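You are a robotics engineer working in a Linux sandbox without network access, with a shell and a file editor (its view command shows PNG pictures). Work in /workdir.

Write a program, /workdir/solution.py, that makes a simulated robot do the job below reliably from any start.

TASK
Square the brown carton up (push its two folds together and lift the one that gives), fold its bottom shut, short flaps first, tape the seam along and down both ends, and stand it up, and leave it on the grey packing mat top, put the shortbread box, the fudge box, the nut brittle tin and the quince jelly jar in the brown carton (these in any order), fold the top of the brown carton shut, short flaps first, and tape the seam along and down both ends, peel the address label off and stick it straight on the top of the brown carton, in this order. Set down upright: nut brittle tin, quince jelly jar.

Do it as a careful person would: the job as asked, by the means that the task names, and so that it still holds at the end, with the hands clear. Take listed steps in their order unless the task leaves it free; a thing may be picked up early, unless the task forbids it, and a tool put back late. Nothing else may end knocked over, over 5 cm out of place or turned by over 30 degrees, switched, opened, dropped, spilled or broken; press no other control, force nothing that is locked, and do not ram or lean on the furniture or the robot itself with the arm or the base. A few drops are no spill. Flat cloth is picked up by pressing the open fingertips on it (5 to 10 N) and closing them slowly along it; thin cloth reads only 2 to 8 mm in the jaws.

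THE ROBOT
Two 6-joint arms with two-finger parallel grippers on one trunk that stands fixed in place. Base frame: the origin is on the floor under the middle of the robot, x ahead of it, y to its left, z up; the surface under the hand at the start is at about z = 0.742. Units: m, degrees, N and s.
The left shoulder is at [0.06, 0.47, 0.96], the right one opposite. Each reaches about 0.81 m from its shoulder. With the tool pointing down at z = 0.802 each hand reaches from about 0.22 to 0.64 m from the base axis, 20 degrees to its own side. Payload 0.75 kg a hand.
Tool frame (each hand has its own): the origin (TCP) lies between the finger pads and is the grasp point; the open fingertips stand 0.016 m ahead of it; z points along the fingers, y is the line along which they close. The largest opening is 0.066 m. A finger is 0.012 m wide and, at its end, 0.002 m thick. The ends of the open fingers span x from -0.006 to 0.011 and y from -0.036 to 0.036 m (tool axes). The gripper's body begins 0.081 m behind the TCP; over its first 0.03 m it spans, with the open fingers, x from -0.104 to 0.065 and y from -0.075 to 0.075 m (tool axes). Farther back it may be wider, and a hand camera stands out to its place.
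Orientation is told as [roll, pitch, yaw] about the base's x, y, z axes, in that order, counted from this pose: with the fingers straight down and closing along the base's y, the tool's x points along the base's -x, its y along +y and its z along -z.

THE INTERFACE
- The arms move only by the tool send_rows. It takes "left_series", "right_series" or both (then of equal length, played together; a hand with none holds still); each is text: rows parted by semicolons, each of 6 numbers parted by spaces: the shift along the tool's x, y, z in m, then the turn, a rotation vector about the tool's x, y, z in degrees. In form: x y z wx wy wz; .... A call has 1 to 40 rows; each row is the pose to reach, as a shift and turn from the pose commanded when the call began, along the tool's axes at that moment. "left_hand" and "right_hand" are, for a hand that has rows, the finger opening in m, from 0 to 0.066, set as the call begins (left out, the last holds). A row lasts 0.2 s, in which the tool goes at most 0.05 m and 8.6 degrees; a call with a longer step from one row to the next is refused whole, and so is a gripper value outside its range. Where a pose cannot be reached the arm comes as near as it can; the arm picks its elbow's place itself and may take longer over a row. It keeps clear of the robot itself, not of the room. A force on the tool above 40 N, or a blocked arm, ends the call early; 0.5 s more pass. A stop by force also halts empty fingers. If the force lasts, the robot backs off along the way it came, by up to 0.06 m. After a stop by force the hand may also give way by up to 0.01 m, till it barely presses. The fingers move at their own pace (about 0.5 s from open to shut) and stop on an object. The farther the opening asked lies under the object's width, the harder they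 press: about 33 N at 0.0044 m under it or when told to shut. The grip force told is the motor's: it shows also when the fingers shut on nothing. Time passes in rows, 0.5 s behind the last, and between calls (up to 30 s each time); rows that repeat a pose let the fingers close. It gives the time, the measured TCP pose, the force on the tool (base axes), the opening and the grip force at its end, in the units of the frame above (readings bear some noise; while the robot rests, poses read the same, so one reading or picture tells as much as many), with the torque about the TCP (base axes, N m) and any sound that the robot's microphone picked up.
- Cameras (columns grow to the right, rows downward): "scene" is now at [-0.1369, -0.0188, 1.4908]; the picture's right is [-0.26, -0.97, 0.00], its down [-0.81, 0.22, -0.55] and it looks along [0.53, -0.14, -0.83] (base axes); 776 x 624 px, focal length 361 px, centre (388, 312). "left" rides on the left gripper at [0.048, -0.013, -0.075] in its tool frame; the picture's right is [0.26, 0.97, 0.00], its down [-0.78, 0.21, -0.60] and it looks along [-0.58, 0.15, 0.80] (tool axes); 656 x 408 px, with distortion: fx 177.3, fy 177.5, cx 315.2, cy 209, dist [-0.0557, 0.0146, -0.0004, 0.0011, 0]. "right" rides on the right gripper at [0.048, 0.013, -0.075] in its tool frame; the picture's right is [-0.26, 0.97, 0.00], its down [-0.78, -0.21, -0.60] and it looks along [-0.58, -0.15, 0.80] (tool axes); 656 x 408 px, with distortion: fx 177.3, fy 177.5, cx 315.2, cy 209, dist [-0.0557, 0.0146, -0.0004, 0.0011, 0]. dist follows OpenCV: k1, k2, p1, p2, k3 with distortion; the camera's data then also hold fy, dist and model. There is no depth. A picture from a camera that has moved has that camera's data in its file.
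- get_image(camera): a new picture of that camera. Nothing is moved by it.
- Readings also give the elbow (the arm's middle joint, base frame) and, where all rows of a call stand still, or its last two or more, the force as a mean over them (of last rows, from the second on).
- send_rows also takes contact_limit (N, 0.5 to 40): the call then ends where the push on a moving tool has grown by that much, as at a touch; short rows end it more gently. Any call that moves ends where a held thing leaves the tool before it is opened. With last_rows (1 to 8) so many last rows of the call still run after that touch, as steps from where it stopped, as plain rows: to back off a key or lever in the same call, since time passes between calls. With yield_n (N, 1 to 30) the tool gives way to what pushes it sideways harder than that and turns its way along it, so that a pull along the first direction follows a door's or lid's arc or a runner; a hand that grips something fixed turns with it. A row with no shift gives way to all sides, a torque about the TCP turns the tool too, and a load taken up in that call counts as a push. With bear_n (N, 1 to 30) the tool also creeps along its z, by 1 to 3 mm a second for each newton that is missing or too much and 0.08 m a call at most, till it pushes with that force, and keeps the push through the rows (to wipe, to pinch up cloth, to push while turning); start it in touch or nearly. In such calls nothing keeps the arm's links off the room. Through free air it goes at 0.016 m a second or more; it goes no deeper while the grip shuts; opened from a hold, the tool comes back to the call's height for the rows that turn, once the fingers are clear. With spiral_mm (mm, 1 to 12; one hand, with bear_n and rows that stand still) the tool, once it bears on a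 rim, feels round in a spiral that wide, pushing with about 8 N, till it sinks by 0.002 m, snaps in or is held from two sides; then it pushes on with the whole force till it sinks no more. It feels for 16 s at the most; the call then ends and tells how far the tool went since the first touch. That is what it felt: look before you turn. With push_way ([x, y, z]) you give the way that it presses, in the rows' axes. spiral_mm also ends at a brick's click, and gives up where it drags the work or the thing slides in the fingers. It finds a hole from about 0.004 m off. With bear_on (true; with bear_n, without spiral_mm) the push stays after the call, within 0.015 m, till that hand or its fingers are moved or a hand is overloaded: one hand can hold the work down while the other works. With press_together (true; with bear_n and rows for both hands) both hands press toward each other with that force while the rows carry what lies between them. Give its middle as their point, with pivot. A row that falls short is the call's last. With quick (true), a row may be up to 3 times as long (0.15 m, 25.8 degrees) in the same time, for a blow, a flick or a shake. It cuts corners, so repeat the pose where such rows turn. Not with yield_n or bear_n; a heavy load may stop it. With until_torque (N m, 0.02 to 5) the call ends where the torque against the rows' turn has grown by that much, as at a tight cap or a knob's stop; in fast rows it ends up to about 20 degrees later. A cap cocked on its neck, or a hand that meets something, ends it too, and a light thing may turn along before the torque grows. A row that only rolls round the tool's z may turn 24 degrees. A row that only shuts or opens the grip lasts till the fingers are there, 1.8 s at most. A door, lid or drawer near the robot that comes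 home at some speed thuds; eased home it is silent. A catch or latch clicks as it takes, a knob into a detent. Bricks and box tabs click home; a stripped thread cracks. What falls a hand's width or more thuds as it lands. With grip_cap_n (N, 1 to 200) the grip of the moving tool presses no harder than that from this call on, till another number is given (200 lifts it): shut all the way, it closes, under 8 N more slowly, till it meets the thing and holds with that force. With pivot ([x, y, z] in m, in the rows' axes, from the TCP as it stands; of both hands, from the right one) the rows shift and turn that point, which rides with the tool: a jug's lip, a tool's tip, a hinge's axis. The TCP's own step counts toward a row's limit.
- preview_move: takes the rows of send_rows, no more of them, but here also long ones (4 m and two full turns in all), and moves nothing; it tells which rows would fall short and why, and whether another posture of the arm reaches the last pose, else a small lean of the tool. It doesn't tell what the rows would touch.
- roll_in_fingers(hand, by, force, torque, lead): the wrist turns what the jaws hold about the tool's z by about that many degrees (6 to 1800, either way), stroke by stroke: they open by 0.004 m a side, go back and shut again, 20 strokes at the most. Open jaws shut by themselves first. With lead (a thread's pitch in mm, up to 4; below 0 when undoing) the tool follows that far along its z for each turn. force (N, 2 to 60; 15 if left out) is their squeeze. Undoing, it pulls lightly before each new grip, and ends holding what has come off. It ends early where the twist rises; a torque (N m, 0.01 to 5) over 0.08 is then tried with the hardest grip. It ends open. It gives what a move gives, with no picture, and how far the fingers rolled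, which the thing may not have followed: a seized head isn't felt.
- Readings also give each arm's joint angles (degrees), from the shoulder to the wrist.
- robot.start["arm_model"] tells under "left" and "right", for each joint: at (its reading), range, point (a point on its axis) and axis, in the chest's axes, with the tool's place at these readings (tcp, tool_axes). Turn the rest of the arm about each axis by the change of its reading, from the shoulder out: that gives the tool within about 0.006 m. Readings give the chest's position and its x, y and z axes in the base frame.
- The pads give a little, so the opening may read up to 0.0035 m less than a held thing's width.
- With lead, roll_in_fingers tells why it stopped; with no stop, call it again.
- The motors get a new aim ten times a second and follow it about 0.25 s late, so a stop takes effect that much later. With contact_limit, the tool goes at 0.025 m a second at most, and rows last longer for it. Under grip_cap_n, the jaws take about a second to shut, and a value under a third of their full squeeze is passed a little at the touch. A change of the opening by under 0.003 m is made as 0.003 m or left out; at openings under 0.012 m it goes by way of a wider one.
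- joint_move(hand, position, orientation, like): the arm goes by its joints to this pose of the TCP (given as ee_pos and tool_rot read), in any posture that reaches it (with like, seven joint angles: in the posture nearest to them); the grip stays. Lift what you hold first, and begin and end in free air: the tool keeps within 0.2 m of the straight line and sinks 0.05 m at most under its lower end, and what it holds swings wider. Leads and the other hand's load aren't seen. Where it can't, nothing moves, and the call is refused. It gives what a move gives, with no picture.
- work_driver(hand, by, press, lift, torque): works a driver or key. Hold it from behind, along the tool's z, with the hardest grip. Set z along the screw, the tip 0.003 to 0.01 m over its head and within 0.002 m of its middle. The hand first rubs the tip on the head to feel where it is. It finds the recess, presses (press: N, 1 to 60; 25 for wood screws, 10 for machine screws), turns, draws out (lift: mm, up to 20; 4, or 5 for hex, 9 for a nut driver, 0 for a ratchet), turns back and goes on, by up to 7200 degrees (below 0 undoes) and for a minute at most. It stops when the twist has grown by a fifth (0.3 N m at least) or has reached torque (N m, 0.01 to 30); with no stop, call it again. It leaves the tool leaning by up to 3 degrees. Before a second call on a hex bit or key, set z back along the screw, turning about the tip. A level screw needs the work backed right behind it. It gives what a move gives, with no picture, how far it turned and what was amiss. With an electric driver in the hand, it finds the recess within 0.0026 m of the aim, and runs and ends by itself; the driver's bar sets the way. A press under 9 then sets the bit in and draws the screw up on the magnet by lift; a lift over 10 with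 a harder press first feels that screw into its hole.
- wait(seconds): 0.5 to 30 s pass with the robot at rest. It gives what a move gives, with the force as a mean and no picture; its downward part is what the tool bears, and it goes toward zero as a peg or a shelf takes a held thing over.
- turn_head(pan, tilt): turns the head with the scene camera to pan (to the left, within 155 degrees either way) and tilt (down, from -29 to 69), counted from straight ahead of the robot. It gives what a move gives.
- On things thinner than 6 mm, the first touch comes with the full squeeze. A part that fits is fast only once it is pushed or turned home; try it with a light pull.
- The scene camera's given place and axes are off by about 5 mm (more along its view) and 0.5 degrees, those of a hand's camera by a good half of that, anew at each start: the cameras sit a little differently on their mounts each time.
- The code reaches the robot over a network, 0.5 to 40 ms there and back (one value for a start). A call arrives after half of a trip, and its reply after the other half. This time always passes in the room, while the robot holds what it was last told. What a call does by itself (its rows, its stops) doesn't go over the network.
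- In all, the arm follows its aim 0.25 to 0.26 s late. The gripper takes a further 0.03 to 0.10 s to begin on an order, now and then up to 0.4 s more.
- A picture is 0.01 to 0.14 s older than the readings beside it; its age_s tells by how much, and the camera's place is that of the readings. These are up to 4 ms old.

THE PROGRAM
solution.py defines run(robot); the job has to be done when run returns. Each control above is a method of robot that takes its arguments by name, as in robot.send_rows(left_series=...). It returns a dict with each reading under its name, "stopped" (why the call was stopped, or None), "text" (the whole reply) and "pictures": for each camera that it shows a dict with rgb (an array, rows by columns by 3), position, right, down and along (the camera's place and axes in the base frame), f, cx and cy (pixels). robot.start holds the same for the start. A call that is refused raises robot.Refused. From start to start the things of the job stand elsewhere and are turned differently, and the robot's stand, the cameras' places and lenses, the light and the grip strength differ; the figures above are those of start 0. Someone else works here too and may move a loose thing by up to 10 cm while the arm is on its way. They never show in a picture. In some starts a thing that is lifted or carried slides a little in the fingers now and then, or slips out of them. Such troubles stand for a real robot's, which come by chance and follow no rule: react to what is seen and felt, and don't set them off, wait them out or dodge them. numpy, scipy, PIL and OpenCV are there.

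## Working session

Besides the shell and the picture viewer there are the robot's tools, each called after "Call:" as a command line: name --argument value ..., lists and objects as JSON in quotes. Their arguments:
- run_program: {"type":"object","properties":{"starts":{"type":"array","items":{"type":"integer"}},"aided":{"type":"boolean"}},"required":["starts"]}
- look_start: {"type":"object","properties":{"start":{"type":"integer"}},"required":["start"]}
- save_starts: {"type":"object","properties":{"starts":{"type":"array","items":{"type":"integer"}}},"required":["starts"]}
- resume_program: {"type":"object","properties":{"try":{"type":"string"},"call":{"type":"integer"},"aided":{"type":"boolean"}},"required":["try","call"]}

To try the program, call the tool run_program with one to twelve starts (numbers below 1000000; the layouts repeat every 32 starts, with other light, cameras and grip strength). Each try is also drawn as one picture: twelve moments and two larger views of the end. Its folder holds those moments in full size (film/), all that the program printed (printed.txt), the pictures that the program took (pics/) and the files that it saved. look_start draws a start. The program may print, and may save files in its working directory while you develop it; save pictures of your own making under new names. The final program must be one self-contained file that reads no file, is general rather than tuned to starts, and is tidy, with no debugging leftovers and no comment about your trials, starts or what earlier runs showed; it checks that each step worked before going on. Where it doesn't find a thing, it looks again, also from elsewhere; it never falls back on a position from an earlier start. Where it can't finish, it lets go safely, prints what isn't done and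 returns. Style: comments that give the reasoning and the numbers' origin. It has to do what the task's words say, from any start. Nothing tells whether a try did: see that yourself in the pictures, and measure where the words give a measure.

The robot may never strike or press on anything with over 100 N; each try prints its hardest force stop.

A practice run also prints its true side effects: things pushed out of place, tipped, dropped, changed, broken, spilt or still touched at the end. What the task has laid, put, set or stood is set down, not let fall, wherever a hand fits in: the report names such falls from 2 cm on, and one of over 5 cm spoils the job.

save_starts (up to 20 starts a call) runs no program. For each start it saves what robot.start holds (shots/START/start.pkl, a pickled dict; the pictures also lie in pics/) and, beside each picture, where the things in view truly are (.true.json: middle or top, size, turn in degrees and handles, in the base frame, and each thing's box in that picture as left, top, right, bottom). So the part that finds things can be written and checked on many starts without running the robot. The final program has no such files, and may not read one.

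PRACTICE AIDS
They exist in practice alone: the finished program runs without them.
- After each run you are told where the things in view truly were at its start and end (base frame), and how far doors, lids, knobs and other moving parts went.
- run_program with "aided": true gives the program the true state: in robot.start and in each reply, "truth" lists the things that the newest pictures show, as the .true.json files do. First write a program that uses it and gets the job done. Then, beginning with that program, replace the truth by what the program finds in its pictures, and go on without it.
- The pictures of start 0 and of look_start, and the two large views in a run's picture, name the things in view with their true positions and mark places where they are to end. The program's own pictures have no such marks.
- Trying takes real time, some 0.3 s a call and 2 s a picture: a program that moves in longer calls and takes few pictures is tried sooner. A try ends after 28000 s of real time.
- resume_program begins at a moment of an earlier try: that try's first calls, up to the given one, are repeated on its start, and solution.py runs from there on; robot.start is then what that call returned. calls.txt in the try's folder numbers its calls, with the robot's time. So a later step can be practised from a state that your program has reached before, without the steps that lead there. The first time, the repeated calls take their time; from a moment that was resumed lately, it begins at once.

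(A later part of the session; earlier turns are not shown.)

```bash
cd /workdir; ls; wc -l dev/*.py; cat mk; cat fk; cat lg
```

```text
__pycache__
dev
fk
lg
mk
old
pics
runs
shots
solution.py
start0
tmp
   567 dev/base.py
   113 dev/carton.py
   140 dev/dbg.py
    53 dev/dbgrun.py
    41 dev/fake.py
   153 dev/find.py
   244 dev/main.py
   252 dev/pack.py
   292 dev/see.py
   935 dev/steps.py
   227 dev/thing.py
    13 dev/x1.py
    23 dev/x2.py
    21 dev/x3.py
  3074 total
#!/bin/bash
# ./mk [last stage] [extra dev files]: dev build
cd /workdir/dev; u=${1:-99}; shift; (cat base.py carton.py see.py find.py thing.py dbg.py steps.py pack.py main.py; echo "UNTIL = $u"; cat dbgrun.py; for x in "$@"; do cat $x.py; done) > ../solution.py; python3 -m py_compile ../solution.py
#!/bin/bash
cd /workdir; (if [ $# = 0 ]; then seq 0 31; else echo "$@" | tr ' ' '\n'; fi) | xargs -P 2 -I{} sh -c 'OMP_NUM_THREADS=1 python3 dev/fake.py {} > tmp/fake/{}.txt 2>&1'
for n in ${@:-$(seq 0 31)}; do echo "$n: $(grep -v 'FAST JOINT' tmp/fake/$n.txt | uniq | tr '\n' ' ' | cut -c1-420) | mv $(grep -c '^move' tmp/fake/$n/log.txt) carry $(grep -c carry_the tmp/fake/$n/log.txt) drag $(grep -c drag_the tmp/fake/$n/log.txt) low: $(grep -E '^. .* room (-[0-9]+|0|1|2) ' tmp/fake/$n/log.txt | awk '{printf "%s:%s ", $2, $4}') $(grep slow tmp/fake/$n/log.txt | tr '\n' ' ')"; done
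#!/bin/bash
# ./lg start [from-pattern] [lines] [cols]: the newest run's log of a start
cd /workdir; r=$(ls -d runs/*_start$1 | tail -1); echo "== $r"; sed -n "/${2:-.}/,\$p" $r/log.txt | head -${3:-60} | sed -E 's/([^0-9])0\./\1./g; s/\[ +/[/g; s/ +\]/]/g; s/ +/ /g' | cut -c1-${4:-190}
```

```bash
cd /workdir; cat dev/base.py
```

```text
import math
import re
from collections import namedtuple
from copy import copy
from itertools import product

import cv2
import numpy as np
from scipy.optimize import least_squares, minimize
from scipy.spatial.distance import cdist
from scipy.spatial.transform import Rotation


# ---------------------------------------------------------------- geometry

def vec(*v):
    return np.array(v, float)


EX, EY, EZ = np.eye(3)
DOWN = np.diag([-1.0, 1.0, -1.0])  # the tool's axes at roll = pitch = yaw = 0


def unit(v):
    return np.asarray(v, float) / np.linalg.norm(v)


def cos(deg):
    return math.cos(math.radians(deg))


def sin(deg):
    return math.sin(math.radians(deg))


def wrap(deg, period=360.0):
    return (deg + period / 2) % period - period / 2


def rx(deg):
    c, s = cos(deg), sin(deg)
    return np.array([[1, 0, 0], [0, c, -s], [0, s, c]])


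def ry(deg):
    c, s = cos(deg), sin(deg)
    return np.array([[c, 0, s], [0, 1, 0], [-s, 0, c]])


def rz(deg):
    c, s = cos(deg), sin(deg)
    return np.array([[c, -s, 0], [s, c, 0], [0, 0, 1]])


def turn(rotvec):
    return Rotation.from_rotvec(rotvec, degrees=True).as_matrix()


def turn_between(Ra, Rb):
    """Rotation vector (degrees, in Ra's axes) that takes Ra to Rb."""
    return Rotation.from_matrix(Ra.T @ Rb).as_rotvec(degrees=True)


def from_rpy(rpy):
    return rz(rpy[2]) @ ry(rpy[1]) @ rx(rpy[0]) @ DOWN


def to_rpy(R):
    return Rotation.from_matrix(R @ DOWN).as_euler("xyz", degrees=True)


def heading(v):
    return math.degrees(math.atan2(v[1], v[0]))


def aim(azimuth, tilt, roll=0.0):
    """Tool axes with the fingers leaning `tilt` out of the vertical toward `azimuth`.

    At roll 0 the jaws close level and the tall camera bracket (tool -x) is on the upper side.
    """
    return rz(azimuth) @ ry(-tilt) @ DOWN @ rz(roll)


def flat(azimuth):
    return vec(cos(azimuth), sin(azimuth), 0)


def tool(pointing, closing, bracket):
    """Tool axes from the fingers' direction, the jaws' line and the side for the tall bracket."""
    z = unit(pointing)
    x = unit(np.cross(closing, z))
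    x = -x if x @ bracket > 0 else x
    return np.column_stack([x, np.cross(z, x), z])


def fingertip(y=0.0):
    """The end of a finger that stands `y` beside the tool's middle, in tool axes."""
    return vec(0.002, y, 0.016)


def edgewise(azimuth, tilt, side):
    """As aim(), with one finger under the other and the bracket to the left (side 1) or right."""
    return aim(azimuth, tilt, -90 * side)


def lower_tip(R, opening):
    return fingertip(-np.sign(R[2, 1]) * (opening / 2 + 0.002))


def put(point, R, part):
    """TCP pose that puts `part` (a point in tool axes) at `point`."""
    return np.asarray(point, float) - R @ part, R


def relative(frame, pose):
    return frame[1].T @ (pose[0] - frame[0]), frame[1].T @ pose[1]


def placed(frame, pose):
    return frame[0] + frame[1] @ pose[0], frame[1] @ pose[1]


def nudged(pose, by):
    """A pose shifted (m) and turned (degrees) along its own axes by six numbers."""
    return placed(pose, (by[:3], turn(by[3:])))


# ---------------------------------------------------------------- arm model
# Link lengths and joint ranges are those of robot.start["arm_model"].

HANDS = ("left", "right")
SHOULDER = {"left": vec(0.06, 0.47, 0.96), "right": vec(0.06, -0.47, 0.96)}
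SENSE = {"left": vec(-1, 1, 1, -1, 1, -1), "right": np.ones(6)}
UPPER_ARM, FOREARM, WRIST_TO_TCP = math.hypot(0.3, 0.06), 0.3, 0.2
ELBOW_KINK = math.degrees(math.atan2(0.06, 0.3))
JOINT_LOW, JOINT_HIGH = vec(-165, -100, 20, -165, -100, -165), vec(165, 70, 170, 165, 122, 165)


def links(hand, q):
    """Elbow, wrist and TCP positions and the tool's axes at the joint angles q."""
    q = q * SENSE[hand]
    elbow = SHOULDER[hand] + (rz(q[0]) @ ry(q[1] + ELBOW_KINK))[:, 2] * UPPER_ARM
    R = rz(q[0]) @ ry(q[1] + q[2])
    wrist = elbow + R[:, 2] * FOREARM
    R = R @ rz(q[3]) @ ry(q[4]) @ rz(q[5])
    return elbow, wrist, wrist + R[:, 2] * WRIST_TO_TCP, R


def solve_joints(hand, p, R, near=None):
    """Joint angles for a TCP pose, in the posture nearest to `near`; out of reach, the arm is stretched toward it."""
    d = p - R[:, 2] * WRIST_TO_TCP - SHOULDER[hand]
    c = min(1.0, (d @ d - UPPER_ARM ** 2 - FOREARM ** 2) / (2 * UPPER_ARM * FOREARM))
    bend = math.acos(c)
    lean = math.atan2(math.hypot(d[0], d[1]), d[2])
    lean -= math.atan2(FOREARM * math.sin(bend), UPPER_ARM + FOREARM * c)
    arm = [heading(d), math.degrees(lean) - ELBOW_KINK, math.degrees(bend) + ELBOW_KINK]
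    W = (rz(arm[0]) @ ry(arm[1] + arm[2])).T @ R
    pitch = math.degrees(math.acos(min(1.0, max(-1.0, W[2, 2]))))
    both = [vec(*arm, heading(s * W[:, 2]), s * pitch, heading([-s * W[2, 0], s * W[2, 1]])) * SENSE[hand]
            for s in (1, -1)]
    if near is None:
        return both[0]
    return min((near + wrap(q - near) for q in both), key=lambda q: np.abs(q - near).sum())


def joint_margin(q):
    return min((q - JOINT_LOW).min(), (JOINT_HIGH - q).min())


def overreach(hand, p, R):
    """How far (m) a pose lies beyond the stretched arm."""
    return np.linalg.norm(p - R[:, 2] * WRIST_TO_TCP - SHOULDER[hand]) - UPPER_ARM - FOREARM


def shoulder_load(hand, q):
    """The moment of the arm's own weight about the shoulder, in the gripper's weights times metres."""
    elbow, wrist, _, R = links(hand, q)
    return (1.6 * wrist + 0.1 * R[:, 2] + 1.2 * elbow - 2.8 * SHOULDER[hand]) @ flat(q[0] * SENSE[hand][0])


def joint_lag(hand, q, way):
    """How far (degrees) each joint rests from its command after it has moved `way` (-1 to 1).

    A soft joint sags with the weight that it bears and trails by its friction, which grows
    with that weight too. The factors are a least-squares fit to free moves of these arms.
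    """
    elbow, wrist, _, R = links(hand, q)
    a = q * SENSE[hand]
    pitch_axis = (rz(a[0]) @ ry(a[1] + a[2]) @ rz(a[3]))[:, 1]
    shoulder, moment = shoulder_load(hand, q), np.cross(EZ, 0.1 * R[:, 2])
    roll, pitch = moment @ unit(wrist - elbow) * SENSE[hand][3], moment @ pitch_axis
    sag = vec(0, 0.16 + 0.9 * shoulder, 0.53, 5.5 * roll, 2.9 * pitch - 0.07, 0.05)
    friction = vec(0.1, 0.22 + 0.62 * abs(shoulder), 0.5, 0.12 + 2.2 * abs(roll), 0.24, 0.16)
    return sag - friction * way


STIFFNESS = vec(86, 530, 454, 21, 74, 21)  # N m a radian, from how far the joints give under a push


def joint_give(hand, q, force, point):
    """How far (degrees) the joints' command must lead for `point` to push with `force`."""
    elbow, wrist, _, R = links(hand, q)
    a = q * SENSE[hand]
    forearm = rz(a[0]) @ ry(a[1] + a[2])
    axes = np.array([EZ, forearm[:, 1], forearm[:, 1], forearm[:, 2], (forearm @ rz(a[3]))[:, 1], R[:, 2]])
    levers = point - np.array([SHOULDER[hand], SHOULDER[hand], elbow, wrist, wrist, wrist])
    return np.degrees((np.cross(levers, force) * axes).sum(axis=1) / STIFFNESS) * SENSE[hand]


# ---------------------------------------------------------------- choosing routes

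TABLE, MAT = 0.740, 0.741
PLATE_EDGE, PLATE_TOP = 0.18, 0.83  # the robot's own base plate
# Outline of the gripper in tool axes: its rail, the hand camera, the tall bracket, the fingers' roots.
GRIPPER = np.array(
    [(x, y, z) for z in (-0.081, -0.111) for x in (-0.018, 0.018) for y in np.linspace(-0.075, 0.075, 7)]
    + [(x, y, z) for y in (-0.025, 0.025) for x, z in
       ((0.065, -0.075), (0.065, -0.1), (0.04, -0.075), (-0.045, -0.115), (-0.075, -0.112), (-0.104, -0.102), (-0.112, -0.13))])


def outline(p, R):
    return p + GRIPPER @ R.T


def outside(*beyond):
    """Distance from a solid, given how far a point lies beyond each of its sides."""
    beyond = np.array(beyond)
    return np.linalg.norm(np.maximum(beyond, 0), axis=0) + np.minimum(beyond.max(axis=0), 0)


# An obstacle is a function that gives the distance of points from it.
def table(points):
    return np.minimum(points[:, 2] - TABLE, outside(points[:, 0] - PLATE_EDGE, points[:, 2] - PLATE_TOP))


def other_hand(*poses):
    cloud = np.vstack([outline(*pose) for pose in poses])
    return lambda points: cdist(points, cloud).min(axis=1) - 0.025


def clearance(poses, obstacles):
    """Room (m) around the gripper and around the wrist's motors, a ball of 0.06."""
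    points = np.vstack([outline(*pose) for pose in poses])
    wrists = np.array([p - R[:, 2] * WRIST_TO_TCP for p, R in poses])
    return min(min(solid(points).min(), solid(wrists).min() - 0.06) for solid in (table, *obstacles))


def finger_room(poses, opening, obstacles):
    """Room (m) around the fingers, wedges that widen by 17 degrees outward and by 13 and 24 to their sides."""
    wedges = np.array([(x, side * (opening / 2 + 0.003 + 0.3 * back), 0.016 - back) for back in np.arange(0, 0.08, 0.015)
                       for x in (-0.006 - 0.23 * back, 0.002, 0.011 + 0.44 * back) for side in (1, -1)])
    points = np.vstack([p + wedges @ R.T for p, R in poses])
    return min((solid(points).min() for solid in obstacles), default=1)


def rate_route(hand, poses, obstacles=(), least=-180.0, untouched=()):
    """How much room a route leaves (degrees in the joints, mm around the gripper), and its first posture.

    The fingers may go near the obstacles, since they work on them, but not near what is to stay `untouched`.
    """
    best = (least, None)
    poses = [pose[:2] for pose in poses]
    if any(overreach(hand, *pose) > 0 for pose in poses):
        return best
    poses = poses[:1] + [pose for a, b in zip(poses, poses[1:]) for pose in between(a, b, steps_between(a, b, 0.05, 12))]
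    room = 1000 * min(clearance(poses, obstacles), finger_room(poses, 0.06, untouched))
    q = solve_joints(hand, *poses[0])
    for first in (q, wrap(q * vec(1, 1, 1, 1, -1, 1) + vec(0, 0, 0, 180, 0, 180))):
        margin, last = room, first
        for pose in poses:
            q = solve_joints(hand, *pose, last)
            # Near its straight posture the wrist would have to whirl round: no more than 35 degrees a step.
            margin = min(margin, joint_margin(q), 35 - np.abs(q - last).max(), abs(q[4]) - 4 if q[4] * last[4] > 0 else -2.5)
            if margin <= best[0]:
                break
            last = q
        else:
            best = (margin, first)
    return best


Plan = namedtuple("Plan", "route posture option room")


def choose(hand, route, options, obstacles=(), enough=10, least=-3, untouched=()):
    """The plan for the first option whose route leaves enough room, else for the roomiest."""
    best = (-180.0, None, None)
    for option in options:
        margin, q = rate_route(hand, route(*option), obstacles, best[0], untouched)
        if margin > best[0]:
            best = (margin, option, q)
        if margin >= enough:
            break
    note("choose", hand, route.__name__, best, route, obstacles)
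    if best[0] < least:
        raise NoWay("the %s hand has no way to %s" % (hand, route.__name__.replace("_", " ")))
    return Plan(route(*best[1]), best[2], best[1], best[0])


# ---------------------------------------------------------------- moving

NO_PUSH = np.zeros((2, 3))


def pushing(pose, force, part=fingertip()):
    """A pose at which `part` of the tool pushes with `force` (N, base axes)."""
    return pose[0], pose[1], np.array([pose[1].T @ force, part])


class Stuck(Exception):
    """A step did not work."""


class NoWay(Stuck):
    """There is no route for a step, so nothing has moved."""


class Arm:
    """What is wanted of one arm (goal) and what the robot was last told (command)."""

    def __init__(self, hand):
        self.hand = hand
        self.goal = self.command = self.q = None
        self.push = NO_PUSH
        self.way = np.zeros(6)    # the way in which each joint last moved
        self.trim = np.zeros(3)   # what the lag model misses at this place
        self.error = np.zeros(9)  # true minus read: six joint angles and the shoulder's place

    def truly(self, pose, q):
        """The true pose of something on the hand, from its read pose and the read joints."""
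        p, R = placed(links(self.hand, q + self.error[:6])[2:], relative(links(self.hand, q)[2:], pose))
        return p + self.error[6:], R

    def joints_for(self, p, R, near):
        return solve_joints(self.hand, p - self.error[6:], R, near) - self.error[:6]

    def row(self, p, R, push=NO_PUSH):
        """Take the next goal; return the command that brings the soft arm there.

        With `push` (a force and a point, in tool axes) it also leans on what it touches there.
        """
        q = self.joints_for(p + self.trim, R, self.q)
        if joint_margin(q) < -12 or overreach(self.hand, p, R) > 0.02:
            raise Stuck("the %s hand cannot reach %s %s" % (self.hand, np.round(p, 3), q.round()))
        q = q.clip(np.minimum(JOINT_LOW, self.q), np.maximum(JOINT_HIGH, self.q))
        self.goal, self.push = (p, R), push
        self.way = np.clip(self.way + (q - self.q) / 0.15, -1, 1)
        self.q = q
        lead = joint_give(self.hand, q, R @ push[0], p + R @ push[1])
        return links(self.hand, q + lead - joint_lag(self.hand, q, self.way))[2:]


class Body:
    """Both arms, and what is known of the table. Poses are (position, axes); None keeps what is there."""

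    def __init__(self, robot):
        self.robot = robot
        self.now = robot.start
        self.arm = {hand: Arm(hand) for hand in HANDS}
        self.holding = None  # the thing that a hand carries, as it stood before
        self.mount = {camera: np.zeros(6) for camera in ("scene", *HANDS)}  # each camera's error of place and aim
        self.mat = None  # the mat's x, y and turn
        self.carton = None
        self.expected = None  # the carton as the step in hand will leave it
        self.things = {}  # what else stands on the table, by name
        self.packed = {}  # the goods in the carton, and the slot of each
        self.gun_home = None
        self.pinch = None  # how the left hand holds the label, from the peeling till it lies on the lid
        self.label_laid = False
        self.mishaps = 0  # since the last progress
        self.take_over(HANDS)

    def around(self, *but):
        """All obstacles except the carton and the things named. The instruction card stands 0.33 beyond the mat's middle."""
        def card(points):
            return outside(self.mat[0] + 0.31 - points[:, 0], points[:, 2] - 1.0)
        return [card] + [thing for name, thing in self.things.items() if name not in but]

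    def choose(self, hand, route, options, also=(), **limits):
        return choose(hand, route, options, [*self.around(), *also], untouched=self.around(), **limits)

    def take_over(self, hands):
        """After a stop the robot holds the measured pose: go on from there."""
        for hand in hands:
            arm = self.arm[hand]
            arm.q, arm.way, arm.trim = self.joints(hand), np.zeros(6), np.zeros(3)
            arm.command = arm.row(*self.pose(hand))

    def pose(self, hand):
        read = vec(*self.now[hand + "_ee_pos"]), from_rpy(self.now[hand + "_tool_rot"])
        return self.arm[hand].truly(read, self.joints(hand))

    def goal(self, hand):
        return self.arm[hand].goal

    def joints(self, hand):
        return np.delete(self.now[hand + "_joint angles"], 2)

    def where(self, hand, part):
        p, R = self.pose(hand)
        return p + R @ part

    def lag(self, hand):
        """Measured minus wanted position: what the hand touches pushes it this way."""
        return self.pose(hand)[0] - self.goal(hand)[0]

    def opening(self, hand):
        return self.now[hand + "_opening"]

    def send(self, goals, jaws, options, stumbles=3):
        """Play equally long lists of goals; False if a touch that was asked for ended them."""
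        rows, source = {hand: [] for hand in goals}, []
        last = {hand: self.arm[hand].command for hand in goals}
        for index, poses in enumerate(zip(*goals.values())):
            new = {hand: self.arm[hand].row(*pose) for hand, pose in zip(goals, poses)}
            parts = max(steps_between(last[hand], new[hand], 0.048, 8.3) for hand in goals)
            for hand in goals:
                rows[hand] += between(last[hand], new[hand], parts)
            source += [index] * parts
            last = new
        for first in range(0, len(source), 40):
            call = {hand + "_hand": float(width) for hand, width in jaws.items()}
            for hand in goals:
                p0, R0 = self.arm[hand].command
                chunk = rows[hand][first:first + 40]
                call[hand + "_series"] = ";".join(
                    " ".join("%.6f" % v for v in (*(R0.T @ (p - p0)), *turn_between(R0, R))) for p, R in chunk)
                self.arm[hand].command = chunk[-1]
            self.now = self.robot.send_rows(**call, **options)
            # A row that falls a little short, or a thing that only brushed both fingers, is no reason to give up.
            stumble = re.search(r"out of reach.*?row (\d+)", self.now["text"])
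            if not self.holding and "left the tool" in (self.now["stopped"] or ""):
                stumble = re.search(r"row (\d+)", self.now["stopped"])
            if stumble or self.now["stopped"]:
                self.take_over(goals)
                if not stumble:
                    if "contact_limit" in options and "left the tool" not in self.now["stopped"]:
                        return False
                    raise Stuck(self.now["stopped"])
                if not stumbles:
                    raise Stuck("a move keeps falling short")
                reached = source[min(first + int(stumble[1]), len(source) - 1)]
                return self.send({hand: goals[hand][reached:] for hand in goals}, jaws, options, stumbles - 1)
        return True

    def move_both(self, waypoints, jaws=None, step=0.035, swing=6.5, **options):
        """Straight lines through waypoints ({hand: pose}), the hands in step with each other."""
        jaws = jaws or {}
        at = {hand: self.goal(hand) for hand in HANDS if hand in jaws or any(hand in w for w in waypoints)}
        goals = {hand: [] for hand in at}
        for waypoint in waypoints:
            to = {}
            for hand, (p0, R0) in at.items():
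                p, R = waypoint.get(hand, (None, None))[:2]
                to[hand] = (p0 if p is None else np.asarray(p, float), R0 if R is None else R)
            pushes = {hand: (waypoint[hand][2:] or (NO_PUSH,))[0] if hand in waypoint else self.arm[hand].push for hand in at}
            parts = max(max(steps_between(at[hand], to[hand], step, swing),
                            math.ceil(np.linalg.norm(pushes[hand][0] - self.arm[hand].push[0]) / 2)) for hand in at)
            for hand in at:
                ramp = np.linspace(self.arm[hand].push, pushes[hand], parts + 1)[1:]
                goals[hand] += [(*pose, push) for pose, push in zip(between(at[hand], to[hand], parts), ramp)]
                self.arm[hand].push = pushes[hand]
            at = to
        return self.send(goals, jaws, options)

    def move(self, hand, *poses, jaws=None, **options):
        return self.move_both([{hand: pose} for pose in poses], None if jaws is None else {hand: jaws}, **options)

    def shift(self, hand, by, **options):
        return self.move(hand, (self.goal(hand)[0] + by, None), **options)

    def grip(self, hand, width, **options):
        return self.move(hand, (None, None), (None, None), jaws=width, **options)

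    def settle(self, *hands, within=0.0015):
        """In free air: trim away the last millimetres between reading and goal."""
        for _ in range(3):
            off = [hand for hand in hands if np.linalg.norm(self.lag(hand)) > within]
            if not off:
                return
            for hand in off:
                self.arm[hand].trim = np.clip(self.arm[hand].trim - 0.8 * self.lag(hand), -0.022, 0.022)
            self.move_both([{hand: (None, None) for hand in off}])

    def jump(self, hand, p, R, like=None):
        """Go by the joints. This also makes the robot's command exactly known again."""
        arm = self.arm[hand]
        q = arm.joints_for(p, R, arm.q if like is None else like)
        if joint_margin(q) < -12 or overreach(hand, p, R) > 0.02:
            raise Stuck("the %s hand cannot reach %s %s" % (hand, np.round(p, 3), q.round()))
        solids = [table, other_hand(*[self.goal(other) for other in HANDS if other != hand])]
        solids += [*self.around(), self.carton] if self.carton else []

        def room(*postures):
            poses = [links(hand, at)[2:] for a, b in zip(postures, postures[1:]) for at in np.linspace(a, b, 10)]
            tips = np.array([pose[0] for pose in poses])
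            return vec(*[min(clearance(poses, [solid]), solid(tips).min() - 0.03) for solid in solids])

        # Where the direct way sweeps close to something, or is refused, go by way of a posture with the wrist raised.
        ways = [[q]] + [[(arm.q + q) / 2 - vec(0, back, back / 3, 0, 0, 0), q] for back in (10, 25, 40)]
        enough = np.minimum(np.minimum(room(arm.q, arm.q), room(q, q)) - 0.005, 0.03)
        for way in sorted(ways, key=lambda way: (enough - room(arm.q, *way)).clip(0).max()):
            note('jump', hand, len(way), enough.min(), room(arm.q, *way).min())
            if all(self.by_joints(hand, posture) for posture in way):
                return
        raise Stuck("the %s arm finds no way to %s" % (hand, np.round(p, 3)))

    def begin(self, hand, plan):
        self.jump(hand, *plan.route[0][:2], like=plan.posture)

    def by_joints(self, hand, q):
        p, R = links(hand, q)[2:]
        try:
            self.now = self.robot.joint_move(hand=hand, position=p.tolist(), orientation=to_rpy(R).tolist(),
                                             like=np.insert(q, 2, 0.0).tolist())
        except self.robot.Refused as e:
            note("refused", hand, self.arm[hand].q.round(), q.round(), str(e)[:300])
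            return False
        arm = self.arm[hand]
        arm.goal, arm.command = arm.truly((p, R), q), (p, R)
        arm.q, arm.way, arm.trim, arm.push = q, np.zeros(6), np.zeros(3), NO_PUSH
        if self.now["stopped"]:
            self.take_over([hand])
            if self.holding or "left the tool" not in self.now["stopped"]:
                raise Stuck(self.now["stopped"])
        return not self.now["stopped"]

    def force(self, hand):
        return vec(*self.now[hand + "_wrist_force"])

    def press(self, hand, way, most, give=0.009):
        """Creep along `way` until the hand stays `give` behind or bears 18 N; False if nothing is met.

        Friction alone leaves a hand up to 5 mm behind and shows as up to 12 N, so less proves nothing.
        """
        for _ in range(math.ceil(most / 0.004)):
            self.shift(hand, 0.004 * way)
            if -self.lag(hand) @ way > give or -self.force(hand) @ way > 18:
                return True
        return False

    def glide(self, hand, by, step=0.005):
        """Move level in short steps, trimming the height after each: good to about a millimetre."""
        parts = math.ceil(np.linalg.norm(by) / step)
        for part in range(parts):
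            self.shift(hand, by / parts)
            note('glide', np.round(self.lag(hand) * 1000, 1))
            if part:
                self.arm[hand].trim = self.arm[hand].trim - 0.6 * self.lag(hand)[2] * EZ

    def wait(self, seconds):
        self.now = self.robot.wait(seconds=seconds)

    def picture(self, camera):
        return self.robot.get_image(camera=camera)["pictures"][camera]


def steps_between(a, b, step, swing):
    return max(1, math.ceil(max(np.linalg.norm(b[0] - a[0]) / step,
                                np.linalg.norm(turn_between(a[1], b[1])) / swing)))


def between(a, b, parts):
    w = turn_between(a[1], b[1])
    return [(a[0] + (b[0] - a[0]) * t, a[1] @ turn(w * t)) for t in np.arange(1, parts + 1) / parts]
```

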